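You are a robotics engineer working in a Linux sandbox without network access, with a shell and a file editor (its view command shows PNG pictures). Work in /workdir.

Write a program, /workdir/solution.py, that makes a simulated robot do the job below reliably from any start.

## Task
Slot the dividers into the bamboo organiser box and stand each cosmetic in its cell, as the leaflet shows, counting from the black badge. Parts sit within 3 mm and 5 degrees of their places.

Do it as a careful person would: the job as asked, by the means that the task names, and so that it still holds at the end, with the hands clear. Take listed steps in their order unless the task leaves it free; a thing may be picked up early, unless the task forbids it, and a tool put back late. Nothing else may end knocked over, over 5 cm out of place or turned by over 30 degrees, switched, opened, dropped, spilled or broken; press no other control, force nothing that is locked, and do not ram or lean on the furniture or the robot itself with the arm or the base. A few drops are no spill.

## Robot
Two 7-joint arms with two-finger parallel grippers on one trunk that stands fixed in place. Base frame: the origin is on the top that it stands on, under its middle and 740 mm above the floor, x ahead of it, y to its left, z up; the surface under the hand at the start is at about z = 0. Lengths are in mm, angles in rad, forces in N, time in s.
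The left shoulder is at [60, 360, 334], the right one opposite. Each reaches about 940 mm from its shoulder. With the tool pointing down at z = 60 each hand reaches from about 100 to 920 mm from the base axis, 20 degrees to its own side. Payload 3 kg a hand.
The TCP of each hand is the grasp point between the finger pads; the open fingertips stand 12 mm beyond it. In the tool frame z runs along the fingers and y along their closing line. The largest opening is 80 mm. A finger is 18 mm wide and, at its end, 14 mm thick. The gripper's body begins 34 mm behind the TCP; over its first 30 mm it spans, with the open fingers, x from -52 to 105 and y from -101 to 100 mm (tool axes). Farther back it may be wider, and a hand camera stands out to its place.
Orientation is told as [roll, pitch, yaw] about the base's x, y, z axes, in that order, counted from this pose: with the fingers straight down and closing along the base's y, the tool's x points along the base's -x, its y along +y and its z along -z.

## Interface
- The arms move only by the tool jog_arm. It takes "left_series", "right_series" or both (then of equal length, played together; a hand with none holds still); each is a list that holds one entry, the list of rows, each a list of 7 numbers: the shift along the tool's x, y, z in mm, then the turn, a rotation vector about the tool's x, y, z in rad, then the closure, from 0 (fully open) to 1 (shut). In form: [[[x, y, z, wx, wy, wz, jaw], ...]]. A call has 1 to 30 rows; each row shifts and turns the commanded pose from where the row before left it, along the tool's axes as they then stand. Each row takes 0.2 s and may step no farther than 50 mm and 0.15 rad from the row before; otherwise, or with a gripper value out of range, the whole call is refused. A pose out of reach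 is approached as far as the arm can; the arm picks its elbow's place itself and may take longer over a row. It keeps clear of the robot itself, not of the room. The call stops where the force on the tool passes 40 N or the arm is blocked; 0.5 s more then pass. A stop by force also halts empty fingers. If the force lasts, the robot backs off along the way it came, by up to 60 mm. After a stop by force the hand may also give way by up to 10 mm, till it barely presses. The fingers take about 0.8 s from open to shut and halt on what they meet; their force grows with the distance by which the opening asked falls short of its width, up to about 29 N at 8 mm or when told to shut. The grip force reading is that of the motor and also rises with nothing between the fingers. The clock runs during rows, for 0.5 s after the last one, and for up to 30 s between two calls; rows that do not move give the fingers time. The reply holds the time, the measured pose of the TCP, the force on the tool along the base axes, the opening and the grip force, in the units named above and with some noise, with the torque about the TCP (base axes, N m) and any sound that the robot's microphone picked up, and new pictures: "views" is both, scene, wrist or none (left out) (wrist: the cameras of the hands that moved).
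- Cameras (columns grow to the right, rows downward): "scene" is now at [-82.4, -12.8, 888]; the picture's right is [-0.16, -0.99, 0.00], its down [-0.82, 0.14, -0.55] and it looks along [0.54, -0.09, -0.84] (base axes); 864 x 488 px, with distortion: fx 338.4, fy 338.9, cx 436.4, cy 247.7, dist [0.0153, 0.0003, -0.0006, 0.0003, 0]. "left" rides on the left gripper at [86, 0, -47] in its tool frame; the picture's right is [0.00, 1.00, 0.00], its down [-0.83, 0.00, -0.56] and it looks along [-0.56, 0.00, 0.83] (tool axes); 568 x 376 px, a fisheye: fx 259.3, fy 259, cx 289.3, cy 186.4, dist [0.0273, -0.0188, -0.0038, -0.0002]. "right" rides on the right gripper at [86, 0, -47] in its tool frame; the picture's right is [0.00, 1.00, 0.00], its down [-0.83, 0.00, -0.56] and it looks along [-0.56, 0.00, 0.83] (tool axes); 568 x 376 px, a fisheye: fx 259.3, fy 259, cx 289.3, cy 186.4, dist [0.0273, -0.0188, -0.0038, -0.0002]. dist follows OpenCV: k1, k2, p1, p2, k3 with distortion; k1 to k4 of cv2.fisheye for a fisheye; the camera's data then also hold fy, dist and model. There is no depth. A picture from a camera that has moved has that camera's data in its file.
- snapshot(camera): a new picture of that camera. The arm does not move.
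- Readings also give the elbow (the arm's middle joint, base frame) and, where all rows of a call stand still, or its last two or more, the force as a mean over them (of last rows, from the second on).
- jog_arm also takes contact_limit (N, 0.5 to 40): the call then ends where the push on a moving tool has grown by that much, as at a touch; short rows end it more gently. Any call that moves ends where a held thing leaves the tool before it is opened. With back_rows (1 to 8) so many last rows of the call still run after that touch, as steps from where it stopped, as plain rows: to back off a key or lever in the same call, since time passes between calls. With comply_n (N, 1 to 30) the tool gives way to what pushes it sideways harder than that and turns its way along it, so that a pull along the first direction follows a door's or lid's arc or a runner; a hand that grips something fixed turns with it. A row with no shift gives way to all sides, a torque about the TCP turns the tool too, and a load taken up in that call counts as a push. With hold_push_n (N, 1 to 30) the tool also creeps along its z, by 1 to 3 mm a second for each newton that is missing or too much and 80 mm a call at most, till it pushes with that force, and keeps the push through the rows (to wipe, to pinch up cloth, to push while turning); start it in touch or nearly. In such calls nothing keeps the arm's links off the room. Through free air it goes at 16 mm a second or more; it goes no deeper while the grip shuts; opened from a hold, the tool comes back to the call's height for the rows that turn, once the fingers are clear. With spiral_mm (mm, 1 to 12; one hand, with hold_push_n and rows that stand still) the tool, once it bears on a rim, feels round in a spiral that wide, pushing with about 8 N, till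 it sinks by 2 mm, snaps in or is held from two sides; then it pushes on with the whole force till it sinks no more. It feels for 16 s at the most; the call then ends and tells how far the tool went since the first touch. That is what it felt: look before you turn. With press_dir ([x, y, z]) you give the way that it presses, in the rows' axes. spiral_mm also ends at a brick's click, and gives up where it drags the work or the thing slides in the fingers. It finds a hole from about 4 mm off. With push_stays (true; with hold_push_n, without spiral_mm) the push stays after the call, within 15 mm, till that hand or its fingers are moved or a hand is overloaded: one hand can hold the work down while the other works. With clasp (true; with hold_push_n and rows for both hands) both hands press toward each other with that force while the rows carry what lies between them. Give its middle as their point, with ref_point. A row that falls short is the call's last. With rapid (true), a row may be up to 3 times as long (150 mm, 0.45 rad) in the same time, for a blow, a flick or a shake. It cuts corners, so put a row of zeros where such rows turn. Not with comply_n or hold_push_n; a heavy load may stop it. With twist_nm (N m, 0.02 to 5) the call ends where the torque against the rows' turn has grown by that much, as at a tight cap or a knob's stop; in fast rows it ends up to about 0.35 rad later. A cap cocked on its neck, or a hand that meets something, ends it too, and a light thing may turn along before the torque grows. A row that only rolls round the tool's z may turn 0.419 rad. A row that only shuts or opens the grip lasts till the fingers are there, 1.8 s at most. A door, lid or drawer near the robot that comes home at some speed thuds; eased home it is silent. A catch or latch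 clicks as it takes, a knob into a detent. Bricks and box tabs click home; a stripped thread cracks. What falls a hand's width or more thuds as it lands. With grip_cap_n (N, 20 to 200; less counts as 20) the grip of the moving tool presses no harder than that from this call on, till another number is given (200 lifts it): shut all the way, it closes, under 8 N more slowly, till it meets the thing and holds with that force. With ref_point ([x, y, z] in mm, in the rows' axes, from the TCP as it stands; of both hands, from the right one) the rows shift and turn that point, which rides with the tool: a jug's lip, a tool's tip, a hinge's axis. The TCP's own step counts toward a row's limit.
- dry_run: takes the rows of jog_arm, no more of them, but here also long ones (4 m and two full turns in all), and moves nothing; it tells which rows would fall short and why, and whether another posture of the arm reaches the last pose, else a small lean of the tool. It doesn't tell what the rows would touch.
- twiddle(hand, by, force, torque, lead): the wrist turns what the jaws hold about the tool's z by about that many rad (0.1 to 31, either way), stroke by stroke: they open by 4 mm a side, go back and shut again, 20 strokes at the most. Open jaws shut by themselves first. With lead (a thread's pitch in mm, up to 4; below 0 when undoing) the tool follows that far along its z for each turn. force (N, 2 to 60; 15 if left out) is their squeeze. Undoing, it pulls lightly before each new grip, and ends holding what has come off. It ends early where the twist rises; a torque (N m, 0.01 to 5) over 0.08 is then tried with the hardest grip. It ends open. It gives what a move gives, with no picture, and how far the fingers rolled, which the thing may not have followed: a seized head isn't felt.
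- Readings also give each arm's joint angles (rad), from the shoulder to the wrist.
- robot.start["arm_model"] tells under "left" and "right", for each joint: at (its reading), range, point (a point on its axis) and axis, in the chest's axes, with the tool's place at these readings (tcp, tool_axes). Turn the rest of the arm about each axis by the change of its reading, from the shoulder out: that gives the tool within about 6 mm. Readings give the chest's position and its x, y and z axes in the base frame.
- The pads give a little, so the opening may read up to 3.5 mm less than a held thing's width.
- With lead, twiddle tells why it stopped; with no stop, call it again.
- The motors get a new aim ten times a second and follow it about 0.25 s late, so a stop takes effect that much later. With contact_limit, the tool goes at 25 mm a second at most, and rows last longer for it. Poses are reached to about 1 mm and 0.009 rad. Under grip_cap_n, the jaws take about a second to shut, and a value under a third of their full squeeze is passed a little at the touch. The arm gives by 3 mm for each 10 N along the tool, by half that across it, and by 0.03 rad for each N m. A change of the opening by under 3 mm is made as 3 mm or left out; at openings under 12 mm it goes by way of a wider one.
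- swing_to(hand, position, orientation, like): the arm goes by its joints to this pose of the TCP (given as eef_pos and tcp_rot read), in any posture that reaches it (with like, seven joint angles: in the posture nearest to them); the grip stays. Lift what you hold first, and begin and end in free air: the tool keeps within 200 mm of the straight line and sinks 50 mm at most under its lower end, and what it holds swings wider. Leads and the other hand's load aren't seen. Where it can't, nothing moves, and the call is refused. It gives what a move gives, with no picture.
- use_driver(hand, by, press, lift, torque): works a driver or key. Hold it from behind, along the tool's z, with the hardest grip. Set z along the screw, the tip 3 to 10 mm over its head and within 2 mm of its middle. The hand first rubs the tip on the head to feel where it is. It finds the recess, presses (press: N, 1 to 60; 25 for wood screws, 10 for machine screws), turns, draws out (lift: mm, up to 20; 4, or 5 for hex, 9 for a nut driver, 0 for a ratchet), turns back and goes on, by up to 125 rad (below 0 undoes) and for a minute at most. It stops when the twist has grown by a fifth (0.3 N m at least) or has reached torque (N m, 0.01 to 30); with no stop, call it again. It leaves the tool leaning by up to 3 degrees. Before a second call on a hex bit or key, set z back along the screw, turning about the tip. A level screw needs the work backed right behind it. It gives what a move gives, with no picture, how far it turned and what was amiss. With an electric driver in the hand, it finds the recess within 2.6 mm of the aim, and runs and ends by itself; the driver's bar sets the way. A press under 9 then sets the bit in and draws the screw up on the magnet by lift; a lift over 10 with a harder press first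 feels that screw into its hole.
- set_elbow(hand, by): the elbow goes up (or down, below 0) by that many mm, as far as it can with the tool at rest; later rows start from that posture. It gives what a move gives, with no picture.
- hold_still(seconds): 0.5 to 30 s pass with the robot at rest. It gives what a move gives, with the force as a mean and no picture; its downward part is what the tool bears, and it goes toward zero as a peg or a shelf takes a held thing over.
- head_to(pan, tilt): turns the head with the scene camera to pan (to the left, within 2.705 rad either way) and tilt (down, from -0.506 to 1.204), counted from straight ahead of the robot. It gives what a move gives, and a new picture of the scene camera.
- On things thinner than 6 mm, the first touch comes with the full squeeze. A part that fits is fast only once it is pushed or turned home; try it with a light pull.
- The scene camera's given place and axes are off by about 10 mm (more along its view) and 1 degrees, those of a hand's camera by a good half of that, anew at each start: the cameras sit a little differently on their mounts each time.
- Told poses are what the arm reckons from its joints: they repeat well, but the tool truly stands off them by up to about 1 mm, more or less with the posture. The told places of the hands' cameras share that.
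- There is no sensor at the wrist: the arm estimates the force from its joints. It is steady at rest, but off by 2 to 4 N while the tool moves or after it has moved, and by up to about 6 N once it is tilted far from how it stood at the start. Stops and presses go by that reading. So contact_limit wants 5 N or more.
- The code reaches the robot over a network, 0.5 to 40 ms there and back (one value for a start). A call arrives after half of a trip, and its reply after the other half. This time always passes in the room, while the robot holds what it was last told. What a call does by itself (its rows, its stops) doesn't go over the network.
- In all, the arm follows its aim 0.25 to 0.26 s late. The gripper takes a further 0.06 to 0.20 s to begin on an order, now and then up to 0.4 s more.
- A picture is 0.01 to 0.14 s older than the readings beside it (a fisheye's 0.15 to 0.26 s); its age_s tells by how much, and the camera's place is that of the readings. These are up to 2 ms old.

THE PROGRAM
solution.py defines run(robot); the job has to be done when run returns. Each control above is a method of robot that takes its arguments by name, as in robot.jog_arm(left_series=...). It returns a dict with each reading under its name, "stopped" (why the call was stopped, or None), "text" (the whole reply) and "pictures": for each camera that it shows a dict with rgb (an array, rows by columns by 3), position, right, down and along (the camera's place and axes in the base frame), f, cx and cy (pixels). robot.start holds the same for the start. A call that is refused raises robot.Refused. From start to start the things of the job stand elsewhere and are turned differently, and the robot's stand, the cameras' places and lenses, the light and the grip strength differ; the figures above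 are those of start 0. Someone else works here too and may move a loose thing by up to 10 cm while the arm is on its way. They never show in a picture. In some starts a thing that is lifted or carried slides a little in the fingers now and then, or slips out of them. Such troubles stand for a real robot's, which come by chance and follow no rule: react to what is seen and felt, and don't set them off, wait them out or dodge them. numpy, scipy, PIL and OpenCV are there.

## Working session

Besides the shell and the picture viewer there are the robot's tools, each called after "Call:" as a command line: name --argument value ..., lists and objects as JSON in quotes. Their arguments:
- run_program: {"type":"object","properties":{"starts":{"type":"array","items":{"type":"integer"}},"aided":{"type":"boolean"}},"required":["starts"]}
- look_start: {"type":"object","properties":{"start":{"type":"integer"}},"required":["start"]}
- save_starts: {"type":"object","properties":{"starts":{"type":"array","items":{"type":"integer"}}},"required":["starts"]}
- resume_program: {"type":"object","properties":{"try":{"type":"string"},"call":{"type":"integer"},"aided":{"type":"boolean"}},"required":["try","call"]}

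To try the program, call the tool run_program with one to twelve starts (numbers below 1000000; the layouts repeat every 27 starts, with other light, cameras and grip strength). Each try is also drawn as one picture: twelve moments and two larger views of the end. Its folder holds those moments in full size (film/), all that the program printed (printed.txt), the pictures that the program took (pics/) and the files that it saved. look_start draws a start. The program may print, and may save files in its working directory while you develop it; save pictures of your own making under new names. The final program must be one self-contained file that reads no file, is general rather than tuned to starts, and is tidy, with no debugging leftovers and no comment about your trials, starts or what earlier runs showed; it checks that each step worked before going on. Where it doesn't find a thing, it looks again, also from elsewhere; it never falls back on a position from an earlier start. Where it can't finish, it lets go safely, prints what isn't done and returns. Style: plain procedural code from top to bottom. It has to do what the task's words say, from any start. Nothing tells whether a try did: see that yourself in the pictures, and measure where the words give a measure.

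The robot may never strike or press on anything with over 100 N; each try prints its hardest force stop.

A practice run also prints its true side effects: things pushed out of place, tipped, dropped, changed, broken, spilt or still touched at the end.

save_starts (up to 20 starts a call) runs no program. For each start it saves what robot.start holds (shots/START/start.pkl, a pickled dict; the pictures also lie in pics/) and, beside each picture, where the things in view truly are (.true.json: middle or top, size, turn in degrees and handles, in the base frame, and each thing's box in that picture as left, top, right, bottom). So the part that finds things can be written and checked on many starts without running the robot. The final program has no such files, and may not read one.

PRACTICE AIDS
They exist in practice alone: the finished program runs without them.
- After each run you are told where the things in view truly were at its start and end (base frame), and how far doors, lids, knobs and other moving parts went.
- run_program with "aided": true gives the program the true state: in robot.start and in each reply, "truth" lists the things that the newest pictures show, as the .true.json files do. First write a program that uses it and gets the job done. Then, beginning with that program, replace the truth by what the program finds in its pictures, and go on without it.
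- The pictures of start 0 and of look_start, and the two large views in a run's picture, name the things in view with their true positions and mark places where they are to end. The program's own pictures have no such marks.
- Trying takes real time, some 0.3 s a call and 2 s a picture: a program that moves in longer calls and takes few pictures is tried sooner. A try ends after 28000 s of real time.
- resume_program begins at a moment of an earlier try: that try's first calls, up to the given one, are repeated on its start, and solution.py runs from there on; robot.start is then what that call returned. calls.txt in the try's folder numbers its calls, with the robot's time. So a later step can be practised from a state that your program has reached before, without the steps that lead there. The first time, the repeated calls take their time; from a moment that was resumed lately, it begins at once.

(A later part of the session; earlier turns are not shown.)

Call:
run_program --starts '[0,1,2,3,10,7]' --aided true

```text
start 0: the program ran to its end; ended at 289 s after 238 calls; force stops 0; side effects: none; picture: runs/006_start0/film.png
truly, at the start (base frame, mm): bamboo organiser box middle [560.0, -100.0, 29.0], turned 90.0 degrees; long divider middle [620.0, -330.0, 26.0], turned 90.0 degrees; long divider middle [565.0, -330.0, 26.0], turned 90.0 degrees; short divider middle [505.0, -330.0, 26.0], turned 90.0 degrees; short divider middle [450.0, -330.0, 26.0], turned 90.0 degrees; short divider middle [395.0, -330.0, 26.0], turned 90.0 degrees; nail varnish middle [540.0, 120.0, 45.0], turned 90.0 degrees; nail varnish middle [390.0, 50.0, 45.0], turned 90.0 degrees; nail varnish middle [615.0, 50.0, 45.0], turned 90.0 degrees; nail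 varnish middle [465.0, 120.0, 45.0], turned 90.0 degrees; lipstick tube middle [615.0, 190.0, 46.0], turned 90.0 degrees; lipstick tube middle [465.0, 50.0, 46.0], turned 90.0 degrees; lipstick tube middle [390.0, 120.0, 46.0], turned 90.0 degrees; balm stick middle [465.0, 190.0, 39.0], turned 90.0 degrees; balm stick middle [540.0, 50.0, 39.0], turned 90.0 degrees; balm stick middle [615.0, 120.0, 39.0], turned 90.0 degrees
truly, at the end (base frame, mm): bamboo organiser box middle [560.0, -100.0, 29.0], turned 90.0 degrees; long divider middle [580.0, -100.0, 32.0], turned 90.0 degrees; long divider middle [540.0, -100.0, 32.0], turned 90.0 degrees; short divider middle [560.0, -100.0, 32.0], turned 0.0 degrees; short divider middle [560.0, -140.0, 32.0], turned 0.0 degrees; short divider middle [560.0, -60.0, 32.0], turned 0.0 degrees; nail varnish middle [520.0, -160.0, 51.0], turned 90.0 degrees; nail varnish middle [520.0, -120.0, 51.0], turned 90.0 degrees; nail varnish middle [521.0, -79.0, 51.0], turned 90.0 degrees; nail varnish middle [520.0, -39.0, 51.0], turned 90.0 degrees; lipstick tube middle [561.0, -160.0, 52.0], turned 90.0 degrees; lipstick tube middle [560.0, -119.0, 52.0], turned 90.0 degrees; lipstick tube middle [560.0, -40.0, 52.0], turned 90.0 degrees; balm stick middle [600.0, -160.0, 45.0], turned 90.0 degrees; balm stick middle [601.0, -80.0, 45.0], turned 90.0 degrees; balm stick middle [600.0, -40.0, 45.0], turned 90.0 degrees
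0.  64.] err [ 1.6 -1.3  2.8] [ 0.     0.    -0.004] F [0.9, 1.4, 1.4] gap 55.0 0.2 []
258.1 left [540.  50.  64.] err [ 1.4 -1.1  2.7] [ 0.001 -0.001 -0.004] F [1.2, 1.5, 1.4] gap 28.1 29.4 []
259.4 left [540.  50. 155.] err [ 1.7 -0.8  3.1] [ 0.     0.    -0.004] F [1.3, 2.2, -1.0] gap 28.1 29.3 []
261.5 left [600. -80. 155.] err [ 2.1 -0.3  2.1] [ 0.     0.    -0.004] F [2.1, 0.4, 0.6] gap 28.1 28.9 []
262.4 left [600. -80. 115.] err [2.6 0.1 3. ] [ 0.     0.    -0.004] F [1.6, 0.3, 1.5] gap 28.1 29.2 []
   T cosheld balm stick [601.0, -79.0, 91.0] 90.0 0
   T cosheld bamboo organiser box [560.0, -100.0, 29.0] 90.0 0
265.7 left [600. -80.  69.] err [ 2.  -0.8  3.4] [ 0.003 -0.006 -0.004] F [2.1, 1.8, 2.6] gap 28.1 29.0 []
266.6 left [600. -80.  69.] err [ 1.8 -0.7  2.3] [-0.004  0.001 -0.004] F [0.2, 1.7, 0.7] gap 37.9 0.2 []
268.1 left [600. -80. 130.] err [ 1.7 -0.7  2.1] [-0.004  0.001 -0.004] F [0.7, 0.5, 0.8] gap 37.9 0.0 []
   T cosdone balm stick [601.0, -80.0, 45.0] 90.0 0
270.1 left [615. 120. 125.] err [ 1.8 -0.8  2.3] [-0.005 -0.001 -0.004] F [0.5, 0.9, 1.5] gap 55.0 0.0 []
   T coshover balm stick [615.0, 120.0, 39.0] 90.0 0
270.9 left [615. 120. 125.] err [ 1.9 -0.9  2.3] [-0.004  0.001 -0.004] F [0.5, 1.0, 1.4] gap 55.0 0.1 []
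272.4 left [615. 120.  64.] err [ 1.7 -1.3  1.8] [-0.004  0.001 -0.004] F [1.3, 0.7, 1.7] gap 55.0 0.0 []
273.5 left [615. 120.  64.] err [ 1.6 -1.2  1.7] [-0.004  0.001 -0.004] F [1.5, 0.8, 1.8] gap 28.1 29.0 []
274.8 left [615. 120. 155.] err [ 1.2 -0.9  2.8] [-0.004  0.001 -0.004] F [0.8, -0.1, -0.2] gap 28.1 29.0 []
276.4 left [600. -40. 155.] err [ 2.4 -0.3  2.1] [-0.001  0.001 -0.002] F [0.5, 0.6, 1.0] gap 28.1 28.9 []
277.3 left [600. -40. 115.] err [ 2.  -0.6  2.5] [-0.003  0.001 -0.004] F [-0.3, 1.0, 0.6] gap 28.1 29.6 []
   T cosheld balm stick [601.0, -39.0, 91.0] 90.0 0
   T cosheld bamboo organiser box [560.0, -100.0, 29.0] 90.0 0
279.8 left [600. -40.  69.] err [ 2.  -0.2  2.8] [-0.002  0.001 -0.004] F [0.9, 2.1, 0.9] gap 28.1 29.0 []
280.8 left [600. -40.  69.] err [ 1.9 -1.4  2.6] [-0.002  0.001 -0.004] F [0.1, 1.4, 1.0] gap 37.9 0.0 []
282.3 left [600. -40. 130.] err [ 1.7 -0.4  2.2] [-0.002  0.001 -0.004] F [0.5, 1.5, 0.4] gap 37.9 0.1 []
   T cosdone balm stick [600.0, -40.0, 45.0] 90.0 0
284.6 left [ 560. -100.  200.] err [ 1.6 -1.1  3.1] [-0.002  0.002 -0.001] F [0.5, 1.1, 1.5] gap 80.0 0.1 []
288.8 left [450. 420. 330.] err [ 2.6 -1.3  2.4] [0.    0.005 0.   ] F [1.1, -0.2, 0.3] gap 80.0 0.1 []

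start 1: the program ran to its end; ended at 293 s after 238 calls; force stops 0; side effects: none; picture: runs/006_start1/film.png
truly, at the start (base frame, mm): bamboo organiser box middle [467.0, -28.0, 29.0], turned 135.0 degrees; long divider middle [672.0, -149.0, 26.0], turned 135.0 degrees; long divider middle [633.0, -188.0, 26.0], turned 135.0 degrees; short divider middle [590.0, -230.0, 26.0], turned 135.0 degrees; short divider middle [551.0, -269.0, 26.0], turned 135.0 degrees; short divider middle [513.0, -308.0, 26.0], turned 135.0 degrees; nail varnish middle [297.0, 113.0, 45.0], turned 135.0 degrees; nail varnish middle [240.0, -42.0, 45.0], turned 135.0 degrees; nail varnish middle [400.0, 117.0, 45.0], turned 135.0 degrees; nail varnish middle [244.0, 60.0, 45.0], turned 135.0 degrees; lipstick tube middle [301.0, 216.0, 46.0], turned 135.0 degrees; lipstick tube middle [293.0, 11.0, 46.0], turned 135.0 degrees; lipstick tube middle [191.0, 7.0, 46.0], turned 135.0 degrees; balm stick middle [194.0, 110.0, 39.0], turned 135.0 degrees; balm stick middle [346.0, 64.0, 39.0], turned 135.0 degrees; balm stick middle [350.0, 166.0, 39.0], turned 135.0 degrees
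truly, at the end (base frame, mm): bamboo organiser box middle [467.0, -28.0, 29.0], turned 135.0 degrees; long divider middle [482.0, -14.0, 32.0], turned 135.0 degrees; long divider middle [453.0, -42.0, 32.0], turned 135.0 degrees; short divider middle [468.0, -28.0, 32.0], turned 45.0 degrees; short divider middle [496.0, -56.0, 32.0], turned 45.0 degrees; short divider middle [439.0, 1.0, 32.0], turned 45.0 degrees; nail varnish middle [481.0, -98.0, 51.0], turned 135.0 degrees; nail varnish middle [453.0, -71.0, 51.0], turned 135.0 degrees; nail varnish middle [423.0, -42.0, 51.0], turned 135.0 degrees; nail varnish middle [397.0, -14.0, 51.0], turned 135.0 degrees; lipstick tube middle [509.0, -71.0, 52.0], turned 135.0 degrees; lipstick tube middle [482.0, -42.0, 52.0], turned 135.0 degrees; lipstick tube middle [425.0, 15.0, 52.0], turned 135.0 degrees; balm stick middle [537.0, -42.0, 45.0], turned 125.0 degrees; balm stick middle [480.0, 14.0, 45.0], turned 135.0 degrees; balm stick middle [453.0, 43.0, 45.0], turned 126.0 degrees
p 28.0 35.2 []
265.2 left [347.  64. 155.] err [0.4 0.2 0. ] [0.    0.    0.002] F [-0.3, -1.3, -1.0] gap 28.0 34.5 []
267.3 left [481.1  14.4 155. ] err [-0.4  0.1  1. ] [0.    0.    0.002] F [-0.7, -1.8, 0.8] gap 28.0 35.4 []
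268.2 left [481.1  14.4 115. ] err [-0.1 -0.1  0.5] [0.    0.    0.002] F [0.1, -1.6, 0.1] gap 28.0 34.9 []
   T cosheld balm stick [481.0, 14.0, 91.0] 135.0 0
   T cosheld bamboo organiser box [467.0, -28.0, 29.0] 135.0 0
270.7 left [481.1  14.4  69. ] err [-0.4  0.1  0.6] [0.002 0.    0.002] F [-0.3, -2.7, 2.8] gap 28.0 34.7 []
271.6 left [481.1  14.4  69. ] err [-0.4  0.1  0.5] [0.002 0.    0.002] F [0.3, -2.7, 1.5] gap 37.8 0.1 []
273.2 left [481.1  14.4 130. ] err [-0.4  0.5  0.5] [0.002 0.    0.002] F [0.1, -2.2, -1.1] gap 37.8 0.0 []
   T cosdone balm stick [480.0, 14.0, 45.0] 135.0 0
275.1 left [350. 166. 125.] err [-0.4  0.4  0.2] [0.    0.    0.002] F [-1.3, -2.9, -0.7] gap 54.9 0.0 []
   T coshover balm stick [350.0, 166.0, 39.0] 135.0 0
275.9 left [350. 166. 125.] err [-0.1  0.3  0.4] [0.002 0.    0.002] F [-1.2, -3.0, -0.7] gap 54.9 0.0 []
277.4 left [350. 166.  64.] err [-0.7  0.7  0.8] [0.002 0.    0.002] F [-0.3, -1.3, 0.4] gap 54.9 0.1 []
278.5 left [350. 166.  64.] err [-0.6  0.5  0.4] [0.002 0.    0.002] F [0.6, -1.5, -0.1] gap 28.0 35.0 []
279.8 left [350. 166. 155.] err [-0.9  0.4  0.8] [0.002 0.002 0.002] F [0.7, -2.0, -1.8] gap 27.6 35.0 []
281.5 left [452.9  42.7 155. ] err [-0.6 -0.6  0.9] [0.    0.    0.002] F [-0.1, -0.3, -0.8] gap 27.6 35.2 []
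282.4 left [452.9  42.7 115. ] err [-0.6  0.4  0.5] [0.002 0.    0.002] F [-1.7, -1.7, 0.4] gap 27.6 35.2 []
   T cosheld balm stick [453.0, 43.0, 90.0] 126.0 0
   T cosheld bamboo organiser box [467.0, -28.0, 29.0] 135.0 0
285.3 left [452.9  42.7  69. ] err [-0.4 -0.1  1.7] [0.002 0.    0.002] F [-0.3, 0.3, 2.8] gap 27.6 34.7 ["stopped in row 10 (left hand): the force on the tool changed by as much as was asked; the commanded pose now lies on the row's line, as far along as the tool got"]
286.3 left [452.9  42.7  70.7] err [-0.4 -0.1  0. ] [0.002 0.    0.002] F [-0.2, 0.1, 2.4] gap 37.8 0.0 []
287.6 left [452.9  42.7 130. ] err [-0.6  0.4  0.2] [0.002 0.    0.002] F [-0.2, -1.6, -1.0] gap 37.8 0.1 []
   T cosdone balm stick [453.0, 43.0, 45.0] 126.0 0
288.9 left [467. -28. 200.] err [-0.4  0.1  0.9] [-0.002 -0.002 -0.004] F [-2.2, -2.0, -2.0] gap 80.1 0.0 []
292.6 left [450. 420. 330.] err [ 0.8 -0.8 -0.7] [-0.003  0.004 -0.002] F [-0.1, -3.8, 0.3] gap 80.1 0.1 []

start 2: the program ran to its end; ended at 285 s after 238 calls; force stops 0; side effects: none; picture: runs/006_start2/film.png
truly, at the start (base frame, mm): bamboo organiser box middle [560.0, -100.0, 29.0], turned 90.0 degrees; long divider middle [620.0, -330.0, 26.0], turned 90.0 degrees; long divider middle [565.0, -330.0, 26.0], turned 90.0 degrees; short divider middle [505.0, -330.0, 26.0], turned 90.0 degrees; short divider middle [450.0, -330.0, 26.0], turned 90.0 degrees; short divider middle [395.0, -330.0, 26.0], turned 90.0 degrees; nail varnish middle [540.0, 120.0, 45.0], turned 90.0 degrees; nail varnish middle [390.0, 50.0, 45.0], turned 90.0 degrees; nail varnish middle [615.0, 50.0, 45.0], turned 90.0 degrees; nail varnish middle [465.0, 120.0, 45.0], turned 90.0 degrees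; lipstick tube middle [615.0, 190.0, 46.0], turned 90.0 degrees; lipstick tube middle [465.0, 50.0, 46.0], turned 90.0 degrees; lipstick tube middle [390.0, 120.0, 46.0], turned 90.0 degrees; balm stick middle [465.0, 190.0, 39.0], turned 90.0 degrees; balm stick middle [540.0, 50.0, 39.0], turned 90.0 degrees; balm stick middle [615.0, 120.0, 39.0], turned 90.0 degrees
truly, at the end (base frame, mm): bamboo organiser box middle [560.0, -100.0, 29.0], turned 90.0 degrees; long divider middle [581.0, -100.0, 32.0], turned 90.0 degrees; long divider middle [541.0, -100.0, 32.0], turned 90.0 degrees; short divider middle [560.0, -101.0, 32.0], turned 0.0 degrees; short divider middle [561.0, -140.0, 32.0], turned 0.0 degrees; short divider middle [561.0, -60.0, 32.0], turned 0.0 degrees; nail varnish middle [520.0, -160.0, 51.0], turned 90.0 degrees; nail varnish middle [521.0, -120.0, 51.0], turned 90.0 degrees; nail varnish middle [520.0, -80.0, 51.0], turned 90.0 degrees; nail varnish middle [507.0, 175.0, 23.0], turned 143.0 degrees; lipstick tube middle [560.0, -159.0, 52.0], turned 90.0 degrees; lipstick tube middle [466.0, 51.0, 46.0], turned 91.0 degrees; lipstick tube middle [558.0, -40.0, 52.0], turned 90.0 degrees; balm stick middle [598.0, -161.0, 45.0], turned 90.0 degrees; balm stick middle [600.0, -80.0, 45.0], turned 90.0 degrees; balm stick middle [600.0, -39.0, 45.0], turned 99.0 degrees
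  0.6] [-0.001 -0.004 -0.008] F [0.5, 0.6, 2.3] gap 55.0 0.0 []
255.3 left [540.  50.  64.] err [ 1.3 -0.7  0.8] [ 0.001 -0.005 -0.008] F [0.6, 0.8, 2.4] gap 27.9 37.7 []
256.6 left [540.  50. 155.] err [ 0.7 -0.1  1.9] [-0.001 -0.004 -0.008] F [0.8, 1.7, -0.8] gap 27.9 37.2 []
258.1 left [600. -80. 155.] err [ 0.1 -0.9  1.3] [ 0.001 -0.005 -0.008] F [-0.3, 0.5, 0.3] gap 27.9 37.4 []
259.0 left [600. -80. 115.] err [ 0.7 -1.4  1.6] [-0.001 -0.006 -0.008] F [-0.1, -0.1, 1.2] gap 27.9 37.4 []
   T cosheld balm stick [600.0, -80.0, 91.0] 90.0 1
   T cosheld bamboo organiser box [560.0, -100.0, 29.0] 90.0 0
261.6 left [600. -80.  69.] err [ 1.2 -1.1  1.8] [ 0.001 -0.005 -0.008] F [-0.6, 1.1, 3.0] gap 27.9 36.5 []
262.5 left [600. -80.  69.] err [ 1.1 -1.1  1.7] [ 0.001 -0.005 -0.008] F [-0.9, 1.3, 2.3] gap 37.9 0.0 []
264.0 left [600. -80. 130.] err [ 1.  -0.7  1.8] [ 0.001 -0.005 -0.008] F [1.4, 0.7, -1.0] gap 37.9 0.0 []
   T cosdone balm stick [600.0, -80.0, 45.0] 90.0 0
265.9 left [615. 120. 125.] err [ 1.2 -0.8  1.5] [-0.001 -0.006 -0.008] F [-0.5, -0.1, 1.5] gap 54.9 0.0 []
   T coshover balm stick [615.0, 120.0, 39.0] 90.0 0
266.7 left [615. 120. 125.] err [ 1.2 -1.   1.4] [ 0.001 -0.005 -0.008] F [-0.6, -0.2, 1.6] gap 54.9 0.0 []
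268.2 left [615. 120.  64.] err [ 1.6 -1.7  1.4] [ 0.001 -0.005 -0.008] F [0.3, -0.7, 0.0] gap 54.9 0.1 []
269.3 left [615. 120.  64.] err [ 1.4 -1.6  1.3] [ 0.001 -0.005 -0.008] F [0.5, -0.9, -0.2] gap 27.9 37.2 []
270.6 left [615. 120. 155.] err [ 1.1 -1.2  1.6] [-0.001 -0.004 -0.008] F [1.2, 0.1, -0.2] gap 27.9 36.7 []
272.2 left [600. -40. 155.] err [ 1.2 -0.7  2.1] [ 0.001 -0.006 -0.007] F [1.4, 0.5, 1.3] gap 27.8 36.6 []
273.1 left [600. -40. 115.] err [ 1.  -1.1  1.6] [ 0.001 -0.005 -0.007] F [0.6, 1.0, 1.1] gap 27.8 36.6 []
   T cosheld balm stick [600.0, -40.0, 90.0] 99.0 0
   T cosheld bamboo organiser box [560.0, -100.0, 29.0] 90.0 0
275.6 left [600. -40.  69.] err [ 1.1 -1.   2.6] [-0.    -0.006 -0.005] F [0.0, 0.7, 5.1] gap 27.8 37.3 []
276.6 left [600. -40.  69.] err [ 1.3 -0.9  1.4] [-0.    -0.004 -0.008] F [0.3, -0.3, 3.5] gap 37.6 0.1 []
278.1 left [600. -40. 130.] err [ 0.6 -0.7  1.6] [ 0.001 -0.005 -0.006] F [0.5, -0.2, 2.2] gap 37.6 0.1 []
   T cosdone balm stick [600.0, -39.0, 45.0] 99.0 0
280.4 left [ 560. -100.  200.] err [ 0.4 -0.9  2.2] [-0.    -0.003 -0.007] F [-1.1, -0.4, 1.0] gap 80.0 0.1 []
284.5 left [450. 420. 330.] err [ 3.  -0.7  0.5] [-0.002 -0.002 -0.005] F [-0.3, -0.1, -0.5] gap 80.0 0.0 []

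start 3: the program ran to its end; ended at 285 s after 238 calls; force stops 0; side effects: none; picture: runs/006_start3/film.png
truly, at the start (base frame, mm): bamboo organiser box middle [560.0, -100.0, 29.0], turned 90.0 degrees; long divider middle [620.0, -330.0, 26.0], turned 90.0 degrees; long divider middle [565.0, -330.0, 26.0], turned 90.0 degrees; short divider middle [505.0, -330.0, 26.0], turned 90.0 degrees; short divider middle [450.0, -330.0, 26.0], turned 90.0 degrees; short divider middle [395.0, -330.0, 26.0], turned 90.0 degrees; nail varnish middle [540.0, 120.0, 45.0], turned 90.0 degrees; nail varnish middle [390.0, 50.0, 45.0], turned 90.0 degrees; nail varnish middle [615.0, 50.0, 45.0], turned 90.0 degrees; nail varnish middle [465.0, 120.0, 45.0], turned 90.0 degrees; lipstick tube middle [615.0, 190.0, 46.0], turned 90.0 degrees; lipstick tube middle [465.0, 50.0, 46.0], turned 90.0 degrees; lipstick tube middle [390.0, 120.0, 46.0], turned 90.0 degrees; balm stick middle [465.0, 190.0, 39.0], turned 90.0 degrees; balm stick middle [540.0, 50.0, 39.0], turned 90.0 degrees; balm stick middle [615.0, 120.0, 39.0], turned 90.0 degrees
truly, at the end (base frame, mm): bamboo organiser box middle [560.0, -100.0, 29.0], turned 90.0 degrees; long divider middle [602.0, -329.0, 18.0], turned 90.0 degrees; long divider middle [540.0, -100.0, 32.0], turned 90.0 degrees; short divider middle [560.0, -100.0, 32.0], turned 0.0 degrees; short divider middle [560.0, -140.0, 32.0], turned 0.0 degrees; short divider middle [559.0, -60.0, 32.0], turned 0.0 degrees; nail varnish middle [501.0, 72.0, 23.0], turned 159.0 degrees; nail varnish middle [521.0, -120.0, 51.0], turned 90.0 degrees; nail varnish middle [521.0, -79.0, 51.0], turned 90.0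 degrees; nail varnish middle [520.0, -40.0, 51.0], turned 90.0 degrees; lipstick tube middle [561.0, -160.0, 52.0], turned 90.0 degrees; lipstick tube middle [561.0, -120.0, 52.0], turned 90.0 degrees; lipstick tube middle [560.0, -39.0, 52.0], turned 90.0 degrees; balm stick middle [601.0, -160.0, 45.0], turned 90.0 degrees; balm stick middle [600.0, -80.0, 45.0], turned 90.0 degrees; balm stick middle [601.0, -41.0, 45.0], turned 90.0 degrees
 1.6 -0.2  1.9] [ 0.005 -0.005  0.   ] F [-0.2, 0.7, 1.2] gap 55.1 0.1 []
256.0 left [540.  50.  64.] err [ 1.6 -0.2  1.9] [ 0.005 -0.005  0.   ] F [0.0, 0.8, 1.1] gap 28.1 24.9 []
257.4 left [540.  50. 155.] err [ 1.5 -0.4  2.9] [ 0.005 -0.005  0.   ] F [0.1, 0.1, -0.2] gap 28.1 25.1 []
258.8 left [600. -80. 155.] err [ 1.4 -0.4  2. ] [ 0.006 -0.004  0.   ] F [0.2, 0.9, -0.4] gap 28.1 24.7 []
259.7 left [600. -80. 115.] err [ 1.5 -0.3  1.7] [ 0.005 -0.005  0.   ] F [0.6, 0.6, 0.4] gap 28.1 24.9 []
   T cosheld balm stick [601.0, -80.0, 90.0] 90.0 2
   T cosheld bamboo organiser box [560.0, -100.0, 29.0] 90.0 0
262.3 left [600. -80.  69.] err [ 2.1 -0.1  3. ] [ 0.006 -0.004  0.   ] F [-0.2, 1.0, 2.8] gap 28.1 25.1 []
263.2 left [600. -80.  69.] err [ 2.  -0.3  1.9] [ 0.006 -0.004  0.   ] F [0.4, 0.5, 1.0] gap 38.1 0.1 []
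264.7 left [600. -80. 130.] err [ 1.7 -1.   2. ] [ 0.006 -0.004  0.   ] F [0.3, 0.9, 0.8] gap 38.1 0.0 []
   T cosdone balm stick [600.0, -80.0, 45.0] 90.0 0
266.7 left [615. 120. 125.] err [ 1.1 -0.1  3.2] [ 0.005 -0.005  0.   ] F [-0.9, 0.0, 0.3] gap 55.1 0.0 []
   T coshover balm stick [615.0, 120.0, 39.0] 90.0 0
267.4 left [615. 120. 125.] err [ 1.1 -0.5  3.1] [ 0.006 -0.004  0.   ] F [-0.9, 0.1, 0.4] gap 55.1 0.1 []
269.0 left [615. 120.  64.] err [ 1.3 -0.3  2.6] [ 0.006 -0.004  0.   ] F [0.4, 0.9, 0.2] gap 55.1 0.0 []
270.1 left [615. 120.  64.] err [ 1.2 -0.3  2.7] [ 0.006 -0.004  0.   ] F [0.3, 0.8, 0.3] gap 28.1 24.6 []
271.4 left [615. 120. 155.] err [ 1.6 -0.4  2.7] [ 0.008 -0.002  0.   ] F [0.1, 1.1, -0.7] gap 28.1 25.1 []
273.0 left [600. -40. 155.] err [ 1.2 -0.8  2. ] [ 0.005 -0.002  0.002] F [0.0, 0.6, -0.6] gap 28.1 25.0 []
273.9 left [600. -40. 115.] err [ 1.  -0.5  2.4] [ 0.004 -0.004  0.002] F [-0.2, -0.3, 0.1] gap 28.1 25.2 []
   T cosheld balm stick [600.0, -40.0, 90.0] 90.0 1
   T cosheld bamboo organiser box [560.0, -100.0, 29.0] 90.0 0
276.4 left [600. -40.  69.] err [ 2.  -1.   3.8] [ 0.003 -0.003  0.002] F [-0.9, -1.2, 2.6] gap 28.1 24.7 []
277.4 left [600. -40.  69.] err [1.7 0.  2.4] [ 0.003 -0.003  0.002] F [-1.0, 0.2, 0.5] gap 38.1 0.0 []
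278.9 left [600. -40. 130.] err [ 1.7 -0.4  2.4] [ 0.003 -0.003  0.002] F [0.6, 0.4, 0.3] gap 38.1 0.0 []
   T cosdone balm stick [601.0, -41.0, 45.0] 90.0 0
281.3 left [ 560. -100.  200.] err [ 1.5 -1.1  2.3] [ 0.007 -0.003  0.002] F [-0.3, 0.6, -1.0] gap 79.5 0.1 []
284.8 left [450. 420. 330.] err [ 0.2 -1.3  3. ] [ 0.002 -0.004  0.003] F [0.8, 0.4, -0.5] gap 79.5 0.1 []

start 10: the program ran to its end; ended at 286 s after 238 calls; force stops 0; side effects: none; picture: runs/006_start10/film.png
truly, at the start (base frame, mm): bamboo organiser box middle [560.0, -100.0, 29.0], turned 90.0 degrees; long divider middle [620.0, -330.0, 26.0], turned 90.0 degrees; long divider middle [565.0, -330.0, 26.0], turned 90.0 degrees; short divider middle [505.0, -330.0, 26.0], turned 90.0 degrees; short divider middle [450.0, -330.0, 26.0], turned 90.0 degrees; short divider middle [395.0, -330.0, 26.0], turned 90.0 degrees; nail varnish middle [540.0, 120.0, 45.0], turned 90.0 degrees; nail varnish middle [390.0, 50.0, 45.0], turned 90.0 degrees; nail varnish middle [615.0, 50.0, 45.0], turned 90.0 degrees; nail varnish middle [465.0, 120.0, 45.0], turned 90.0 degrees; lipstick tube middle [615.0, 190.0, 46.0], turned 90.0 degrees; lipstick tube middle [465.0, 50.0, 46.0], turned 90.0 degrees; lipstick tube middle [390.0, 120.0, 46.0], turned 90.0 degrees; balm stick middle [465.0, 190.0, 39.0], turned 90.0 degrees; balm stick middle [540.0, 50.0, 39.0], turned 90.0 degrees; balm stick middle [615.0, 120.0, 39.0], turned 90.0 degrees
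truly, at the end (base frame, mm): bamboo organiser box middle [560.0, -100.0, 29.0], turned 90.0 degrees; long divider middle [579.0, -99.0, 32.0], turned 90.0 degrees; long divider middle [540.0, -99.0, 32.0], turned 90.0 degrees; short divider middle [559.0, -99.0, 32.0], turned 0.0 degrees; short divider middle [560.0, -139.0, 32.0], turned 0.0 degrees; short divider middle [559.0, -60.0, 32.0], turned 0.0 degrees; nail varnish middle [520.0, -160.0, 51.0], turned 90.0 degrees; nail varnish middle [521.0, -120.0, 51.0], turned 90.0 degrees; nail varnish middle [520.0, -79.0, 51.0], turned 90.0 degrees; nail varnish middle [520.0, -40.0, 51.0], turned 90.0 degrees; lipstick tube middle [560.0, -160.0, 52.0], turned 90.0 degrees; lipstick tube middle [561.0, -120.0, 52.0], turned 90.0 degrees; lipstick tube middle [560.0, -40.0, 52.0], turned 90.0 degrees; balm stick middle [600.0, -160.0, 45.0], turned 90.0 degrees; balm stick middle [600.0, -80.0, 45.0], turned 90.0 degrees; balm stick middle [601.0, -39.0, 45.0], turned 90.0 degrees
 2.2] [-0.003 -0.003  0.   ] F [-1.2, 0.7, 1.9] gap 55.1 0.1 []
257.0 left [540.  50.  64.] err [ 1.8 -0.4  2.3] [-0.001 -0.004  0.   ] F [-1.2, 0.7, 2.0] gap 28.1 24.2 []
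258.3 left [540.  50. 155.] err [ 1.2 -0.6  2.7] [-0.003 -0.003  0.   ] F [-1.2, 0.5, 1.8] gap 28.1 23.6 []
259.7 left [600. -80. 155.] err [ 1.9 -0.6  2.1] [ 0.    -0.003  0.   ] F [-1.0, 1.2, 0.9] gap 28.1 23.8 []
260.7 left [600. -80. 115.] err [ 1.9 -0.3  2.7] [-0.003 -0.003  0.   ] F [-1.5, 1.8, 2.3] gap 28.1 23.8 []
   T cosheld balm stick [601.0, -79.0, 91.0] 90.0 1
   T cosheld bamboo organiser box [560.0, -100.0, 29.0] 90.0 0
263.3 left [600. -80.  69.] err [ 2.1 -0.3  3.2] [-0.001 -0.004  0.   ] F [-0.1, 1.3, 0.4] gap 28.1 24.1 []
264.2 left [600. -80.  69.] err [ 2.1 -0.3  3.2] [-0.001 -0.004  0.   ] F [-0.2, 1.1, 0.1] gap 38.2 0.1 []
265.7 left [600. -80. 130.] err [ 1.7 -0.7  2.7] [-0.001 -0.004  0.   ] F [-0.2, 0.4, 1.3] gap 38.2 0.0 []
   T cosdone balm stick [600.0, -80.0, 45.0] 90.0 0
267.7 left [615. 120. 125.] err [ 1.3 -0.4  2.9] [-0.002 -0.005  0.   ] F [-1.4, 0.8, 1.6] gap 55.1 0.1 []
   T coshover balm stick [615.0, 120.0, 39.0] 90.0 0
268.4 left [615. 120. 125.] err [ 1.3 -0.7  2.7] [-0.001 -0.004  0.   ] F [-1.3, 0.8, 1.6] gap 55.1 0.1 []
270.0 left [615. 120.  64.] err [ 1.2 -1.1  2.5] [-0.001 -0.004  0.   ] F [-1.9, -1.1, 1.1] gap 55.1 0.1 []
271.6 left [615. 120.  64.] err [ 1.1 -1.2  2.6] [-0.001 -0.004  0.   ] F [-2.0, -1.2, 1.0] gap 28.1 23.8 []
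272.9 left [615. 120. 155.] err [ 1.7 -0.7  3. ] [-0.001  0.001  0.   ] F [-2.4, 0.4, 2.0] gap 28.1 23.9 []
274.5 left [600. -40. 155.] err [ 1.7 -0.8  2.7] [-0.001  0.001  0.   ] F [-1.4, 0.8, 0.2] gap 28.1 23.8 []
275.4 left [600. -40. 115.] err [ 1.8 -1.   2.5] [-0.003 -0.     0.   ] F [-1.7, 0.4, -0.3] gap 28.1 24.3 []
   T cosheld balm stick [601.0, -40.0, 90.0] 90.0 0
   T cosheld bamboo organiser box [560.0, -100.0, 29.0] 90.0 0
277.9 left [600. -40.  69.] err [ 2.  -1.2  3.2] [-0.003 -0.     0.   ] F [-3.4, 2.0, 2.8] gap 28.1 24.4 []
278.9 left [600. -40.  69.] err [ 1.9 -0.8  3.2] [-0.003 -0.     0.   ] F [-2.7, 1.7, 2.7] gap 38.2 0.1 []
280.4 left [600. -40. 130.] err [ 1.6 -0.7  2.5] [-0.003 -0.     0.   ] F [-1.0, 0.1, 2.3] gap 38.2 0.2 []
   T cosdone balm stick [601.0, -39.0, 45.0] 90.0 0
282.7 left [ 560. -100.  200.] err [ 2.1 -1.   3.3] [-0.001  0.002  0.   ] F [-2.2, 1.3, 0.8] gap 79.9 0.0 []
286.1 left [450. 420. 330.] err [ 1.1 -0.8  2.5] [-0.003 -0.003 -0.002] F [-1.4, 1.0, 1.4] gap 79.9 0.1 []

start 7: the program ran to its end; ended at 287 s after 238 calls; force stops 0; side effects: none; picture: runs/006_start7/film.png
truly, at the start (base frame, mm): bamboo organiser box middle [467.0, -28.0, 29.0], turned 135.0 degrees; long divider middle [672.0, -148.0, 26.0], turned 135.0 degrees; long divider middle [633.0, -187.0, 26.0], turned 135.0 degrees; short divider middle [590.0, -230.0, 26.0], turned 135.0 degrees; short divider middle [552.0, -269.0, 26.0], turned 135.0 degrees; short divider middle [513.0, -308.0, 26.0], turned 135.0 degrees; nail varnish middle [297.0, 113.0, 45.0], turned 135.0 degrees; nail varnish middle [240.0, -42.0, 45.0], turned 135.0 degrees; nail varnish middle [400.0, 117.0, 45.0], turned 135.0 degrees; nail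 varnish middle [244.0, 60.0, 45.0], turned 135.0 degrees; lipstick tube middle [301.0, 216.0, 46.0], turned 135.0 degrees; lipstick tube middle [293.0, 11.0, 46.0], turned 135.0 degrees; lipstick tube middle [191.0, 7.0, 46.0], turned 135.0 degrees; balm stick middle [194.0, 110.0, 39.0], turned 135.0 degrees; balm stick middle [346.0, 64.0, 39.0], turned 135.0 degrees; balm stick middle [350.0, 166.0, 39.0], turned 135.0 degrees
truly, at the end (base frame, mm): bamboo organiser box middle [467.0, -28.0, 29.0], turned 135.0 degrees; long divider middle [481.0, -14.0, 32.0], turned 135.0 degrees; long divider middle [452.0, -42.0, 32.0], turned 135.0 degrees; short divider middle [466.0, -28.0, 32.0], turned 45.0 degrees; short divider middle [495.0, -56.0, 32.0], turned 45.0 degrees; short divider middle [438.0, 1.0, 32.0], turned 45.0 degrees; nail varnish middle [481.0, -99.0, 51.0], turned 135.0 degrees; nail varnish middle [453.0, -71.0, 51.0], turned 135.0 degrees; nail varnish middle [424.0, -42.0, 51.0], turned 135.0 degrees; nail varnish middle [397.0, -13.0, 51.0], turned 135.0 degrees; lipstick tube middle [509.0, -71.0, 52.0], turned 135.0 degrees; lipstick tube middle [482.0, -42.0, 52.0], turned 135.0 degrees; lipstick tube middle [424.0, 14.0, 52.0], turned 135.0 degrees; balm stick middle [538.0, -42.0, 45.0], turned 135.0 degrees; balm stick middle [482.0, 14.0, 45.0], turned 135.0 degrees; balm stick middle [453.0, 43.0, 45.0], turned 135.0 degrees
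 0.7, -0.3] gap 28.3 21.4 []
260.1 left [346.  64. 155.] err [0.1 0.8 1.1] [ 0.001  0.002 -0.002] F [-1.2, -0.7, 0.0] gap 28.3 21.3 []
261.4 left [481.1  14.4 155. ] err [0.2 0.9 1.4] [0.    0.002 0.   ] F [-1.3, 1.0, -0.6] gap 28.3 20.8 []
262.3 left [481.1  14.4 115. ] err [0.1 0.5 1.6] [ 0.001 -0.    -0.002] F [-1.2, 0.5, -0.9] gap 28.3 20.5 []
   T cosheld balm stick [482.0, 15.0, 91.0] 135.0 1
   T cosheld bamboo organiser box [467.0, -28.0, 29.0] 135.0 0
265.2 left [481.1  14.4  69. ] err [0.1 0.4 1.8] [ 0.001 -0.    -0.002] F [-0.9, -1.4, 0.3] gap 28.3 21.3 ["stopped in row 10 (left hand): the force on the tool changed by as much as was asked; the commanded pose now lies on the row's line, as far along as the tool got"]
266.1 left [481.1  14.4  70.8] err [ 0.1  0.4 -0.1] [ 0.001  0.002 -0.002] F [-0.8, -1.4, 0.1] gap 38.2 0.1 []
267.4 left [481.1  14.4 130. ] err [0.2 0.6 0.2] [ 0.001 -0.    -0.002] F [-2.5, -2.1, 1.1] gap 38.2 0.1 []
   T cosdone balm stick [482.0, 14.0, 45.0] 135.0 0
269.4 left [350. 166. 125.] err [0.2 0.5 0.5] [ 0.     0.    -0.002] F [-0.2, -0.7, 0.6] gap 55.2 0.0 []
   T coshover balm stick [350.0, 166.0, 39.0] 135.0 0
270.1 left [350. 166. 125.] err [0.3 0.4 0.5] [ 0.001 -0.    -0.002] F [-0.2, -0.7, 0.7] gap 55.2 0.0 []
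271.6 left [350. 166.  64.] err [0.  0.2 0.5] [ 0.001 -0.    -0.002] F [-0.1, -0.9, -0.9] gap 55.2 0.0 []
273.3 left [350. 166.  64.] err [0.  0.5 0.3] [0.001 0.    0.   ] F [-0.3, -1.0, -0.2] gap 28.3 20.9 []
274.8 left [350. 166. 155.] err [-0.6  0.6  0.5] [ 0.001  0.002 -0.002] F [-1.5, 0.6, -0.3] gap 28.3 21.1 []
276.4 left [452.9  42.7 155. ] err [0.2 0.2 0.1] [ 0.     0.    -0.002] F [-0.8, -0.3, 0.5] gap 28.3 21.0 []
277.3 left [452.9  42.7 115. ] err [0.4 0.6 0.4] [0. 0. 0.] F [-0.8, 0.2, 0.2] gap 28.3 21.2 []
   T cosheld balm stick [453.0, 43.0, 90.0] 135.0 0
   T cosheld bamboo organiser box [467.0, -28.0, 29.0] 135.0 0
279.9 left [452.9  42.7  69. ] err [ 0.6 -0.   1.3] [0.001 0.    0.   ] F [-1.8, 0.2, 0.3] gap 28.3 20.7 []
280.8 left [452.9  42.7  69. ] err [ 0.6  0.2 -0.1] [0.001 0.    0.   ] F [-1.9, 0.1, -0.5] gap 38.2 0.1 []
282.3 left [452.9  42.7 130. ] err [ 0.   0.3 -0.4] [0.001 0.    0.   ] F [-2.1, 0.2, -1.0] gap 38.2 0.1 []
   T cosdone balm stick [453.0, 43.0, 45.0] 135.0 0
283.6 left [467. -28. 200.] err [0.  0.3 0. ] [-0.    -0.002 -0.002] F [0.2, -2.2, -0.3] gap 80.0 0.0 []
286.8 left [450. 420. 330.] err [-0.3 -0.3 -0.7] [-0.005 -0.002 -0.003] F [-1.4, -0.1, 0.7] gap 80.0 0.1 []
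```

```bash
cd /workdir; for s in 0 1 2 3 10 7; do echo == $s; grep -v '\[\]$' runs/006_start$s/printed.txt | grep -v '^   T' | grep -v 'changed by as much' | cut -c1-330; grep 'held' runs/006_start$s/printed.txt | grep '^   T' | grep -v bamboo | awk '{printf "%s %s %s %s %s %s| ", substr($3,1,2),$5,$6,$7,$8,$9}' | sed 's/\.0//g'; echo; done; sed -n 7,24p runs/006_start3/printed.txt | cut -c1-150
```

```text
== 0
lo [580, -100, 73] 90 0| lo [539, -101, 73] 90 0| sh [560, -99, 73] 0 0| sh [559, -140, 73] 0 0| sh [560, -60, 73] 0 0| na [520, -161, 96] 90 0| na [520, -120, 97] 90 0| na [521, -80, 97] 90 0| na [521, -40, 97] 90 0| li [560, -160, 98] 90 0| li [560, -119, 97] 90 1| li [560, -39, 97] 90 1| ba [600, -159, 91] 90 1| ba [601, -79, 91] 90 0| ba [601, -39, 91] 90 0| 
== 1
lo [481, -14, 73] 135 0| lo [452, -42, 73] 135 0| sh [467, -28, 71] 45 0| sh [495, -57, 73] 45 0| sh [439, 1, 73] 45 0| na [480, -98, 97] 135 0| na [454, -70, 96] 135 0| na [424, -42, 96] 135 0| na [396, -14, 96] 135 0| li [509, -71, 97] 135 0| li [482, -43, 97] 135 0| li [425, 14, 98] 135 0| ba [537, -42, 90] 125 0| ba [481, 14, 91] 135 0| ba [453, 43, 90] 126 0| 
== 2
183.4 left [465. 120. 167.] err [ 0.3  0.7 -0.8] [-0.    -0.003 -0.005] F [2.0, 0.1, 1.4] gap 0.0 28.7 ['stopped in row 4 (left hand): the held thing left the tool; the commanded pose is now the measured one']
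212.2 left [465.  50. 169.] err [  0.7   0.5 -18.9] [-0.001 -0.004 -0.006] F [0.0, 1.5, 0.8] gap 0.0 28.7 ['stopped in row 4 (left hand): the held thing left the tool; the commanded pose is now the measured one']
lo [579, -100, 72] 90 0| lo [539, -100, 73] 90 0| sh [560, -100, 73] 0 0| sh [560, -141, 72] 0 0| sh [561, -60, 74] 0 0| na [521, -160, 96] 90 0| na [521, -120, 97] 90 0| na [520, -79, 96] 90 0| na [520, -80, 51] 90 0| li [559, -160, 97] 90 0| li [560, -159, 52] 90 0| li [559, -40, 98] 90 2| ba [599, -160, 92] 90 2| ba [600, -80, 91] 90 1| ba [600, -40, 90] 99 0| 
== 3
26.8 right [ 620. -330.  100.] err [-0.5  0.   0.3] [0.003 0.001 0.003] F [0.9, 1.8, -0.3] gap 0.0 17.9 ['stopped in row 3 (right hand): the held thing left the tool; the commanded pose is now the measured one']
141.0 left [540. 120. 167.] err [ -0.9  -0.1 -13. ] [ 0.003 -0.003  0.001] F [0.0, 0.9, -0.3] gap 0.0 19.6 ['stopped in row 4 (left hand): the held thing left the tool; the commanded pose is now the measured one']
lo [565, -330, 26] 90 0| lo [539, -100, 74] 90 0| sh [560, -100, 74] 0 1| sh [560, -140, 73] 0 0| sh [560, -59, 69] 0 0| na [615, 50, 45] 90 0| na [520, -120, 96] 90 0| na [520, -79, 96] 90 0| na [520, -39, 95] 90 1| li [561, -160, 96] 90 1| li [561, -120, 97] 90 1| li [560, -39, 98] 90 1| ba [601, -159, 89] 90 1| ba [601, -80, 90] 90 2| ba [600, -40, 90] 90 1| 
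== 10
lo [580, -100, 73] 90 0| lo [540, -100, 73] 90 0| sh [559, -99, 73] 0 0| sh [560, -139, 73] 0 0| sh [559, -60, 72] 0 1| na [520, -160, 96] 90 0| na [520, -120, 96] 90 1| na [520, -79, 97] 90 0| na [521, -40, 96] 90 0| li [561, -160, 97] 90 0| li [561, -120, 97] 90 0| li [561, -40, 98] 90 1| ba [600, -160, 90] 90 1| ba [601, -79, 91] 90 1| ba [601, -40, 90] 90 0| 
== 7
lo [481, -14, 73] 135 0| lo [453, -42, 73] 135 0| sh [467, -28, 73] 45 0| sh [494, -56, 73] 45 0| sh [438, 0, 74] 45 0| na [481, -99, 96] 135 0| na [454, -71, 96] 135 0| na [423, -42, 97] 135 0| na [396, -14, 96] 135 0| li [510, -70, 97] 135 0| li [481, -42, 98] 135 0| li [424, 14, 97] 135 0| ba [538, -42, 90] 135 1| ba [482, 15, 91] 135 1| ba [453, 43, 90] 135 0| 
19.1 right [514.3 -83.7 130. ] err [-0.6  0.2  0.4] [0.001 0.002 0.003] F [0.7, 0.6, -0.4] gap 79.9 0.0 []
21.6 right [ 620. -330.  130.] err [-0.2 -0.1  0.3] [0.005 0.003 0.   ] F [0.1, 1.5, 1.7] gap 30.3 0.1 []
22.7 right [ 620. -330.   80.] err [ 0.  -0.4  0.1] [0.003 0.001 0.003] F [0.1, 0.7, 0.1] gap 30.3 0.1 []
   T divhover long divider [620.0, -330.0, 26.0] 90.0 0
23.5 right [ 620. -330.   80.] err [ 0.  -0.5  0.2] [0.003 0.001 0.003] F [0.0, 0.7, 0.2] gap 30.3 0.1 []
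24.6 right [ 620. -330.   41.] err [-0.2 -0.4  0.1] [0.003 0.001 0.003] F [1.5, 1.7, 1.3] gap 30.3 0.1 []
25.7 right [ 620. -330.   41.] err [-0.3 -0.3  0.1] [0.003 0.001 0.003] F [1.5, 1.7, 1.2] gap 3.7 24.9 []
26.8 right [ 620. -330.  100.] err [-0.5  0.   0.3] [0.003 0.001 0.003] F [0.9, 1.8, -0.3] gap 0.0 17.9 ['stopped in row 3 (right hand): the held thin
28.5 right [ 580. -100.  100.] err [-1.4 -0.4  0.8] [-0.     0.002  0.001] F [-1.2, 0.9, 0.7] gap 0.0 17.5 []
29.5 right [ 580. -100.   88.] err [-1.3  0.   0.8] [0.002 0.002 0.003] F [-0.2, 1.3, -0.2] gap 0.0 17.2 []
   T divheld long divider [565.0, -330.0, 26.0] 90.0 0
   T divheld bamboo organiser box [560.0, -100.0, 29.0] 90.0 0
30.4 right [ 580. -100.   88.] err [-1.3 -0.1  0.9] [0.002 0.002 0.003] F [-0.2, 1.2, -0.4] gap 0.0 17.9 []
32.8 right [ 580. -100.   45.] err [-1.9  0.2  0.9] [0.002 0.002 0.003] F [0.5, 0.1, 0.7] gap 0.0 17.5 []
33.7 right [ 580. -100.   45.] err [-1.9  0.2  0.9] [0.002 0.002 0.003] F [0.5, 0.1, 0.7] gap 15.9 0.1 []
34.8 right [ 580. -100.  100.] err [-1.5 -0.5  0.1] [0.003 0.002 0.003] F [1.2, -0.3, -0.3] gap 15.9 0.0 []
   T divdone long divider [602.0, -329.0, 18.0] 90.0 115
35.6 right [ 580. -100.  130.] err [-1.5  0.1  1.1] [0.003 0.002 0.003] F [-0.7, -0.6, 1.6] gap 15.9 0.1 []
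```

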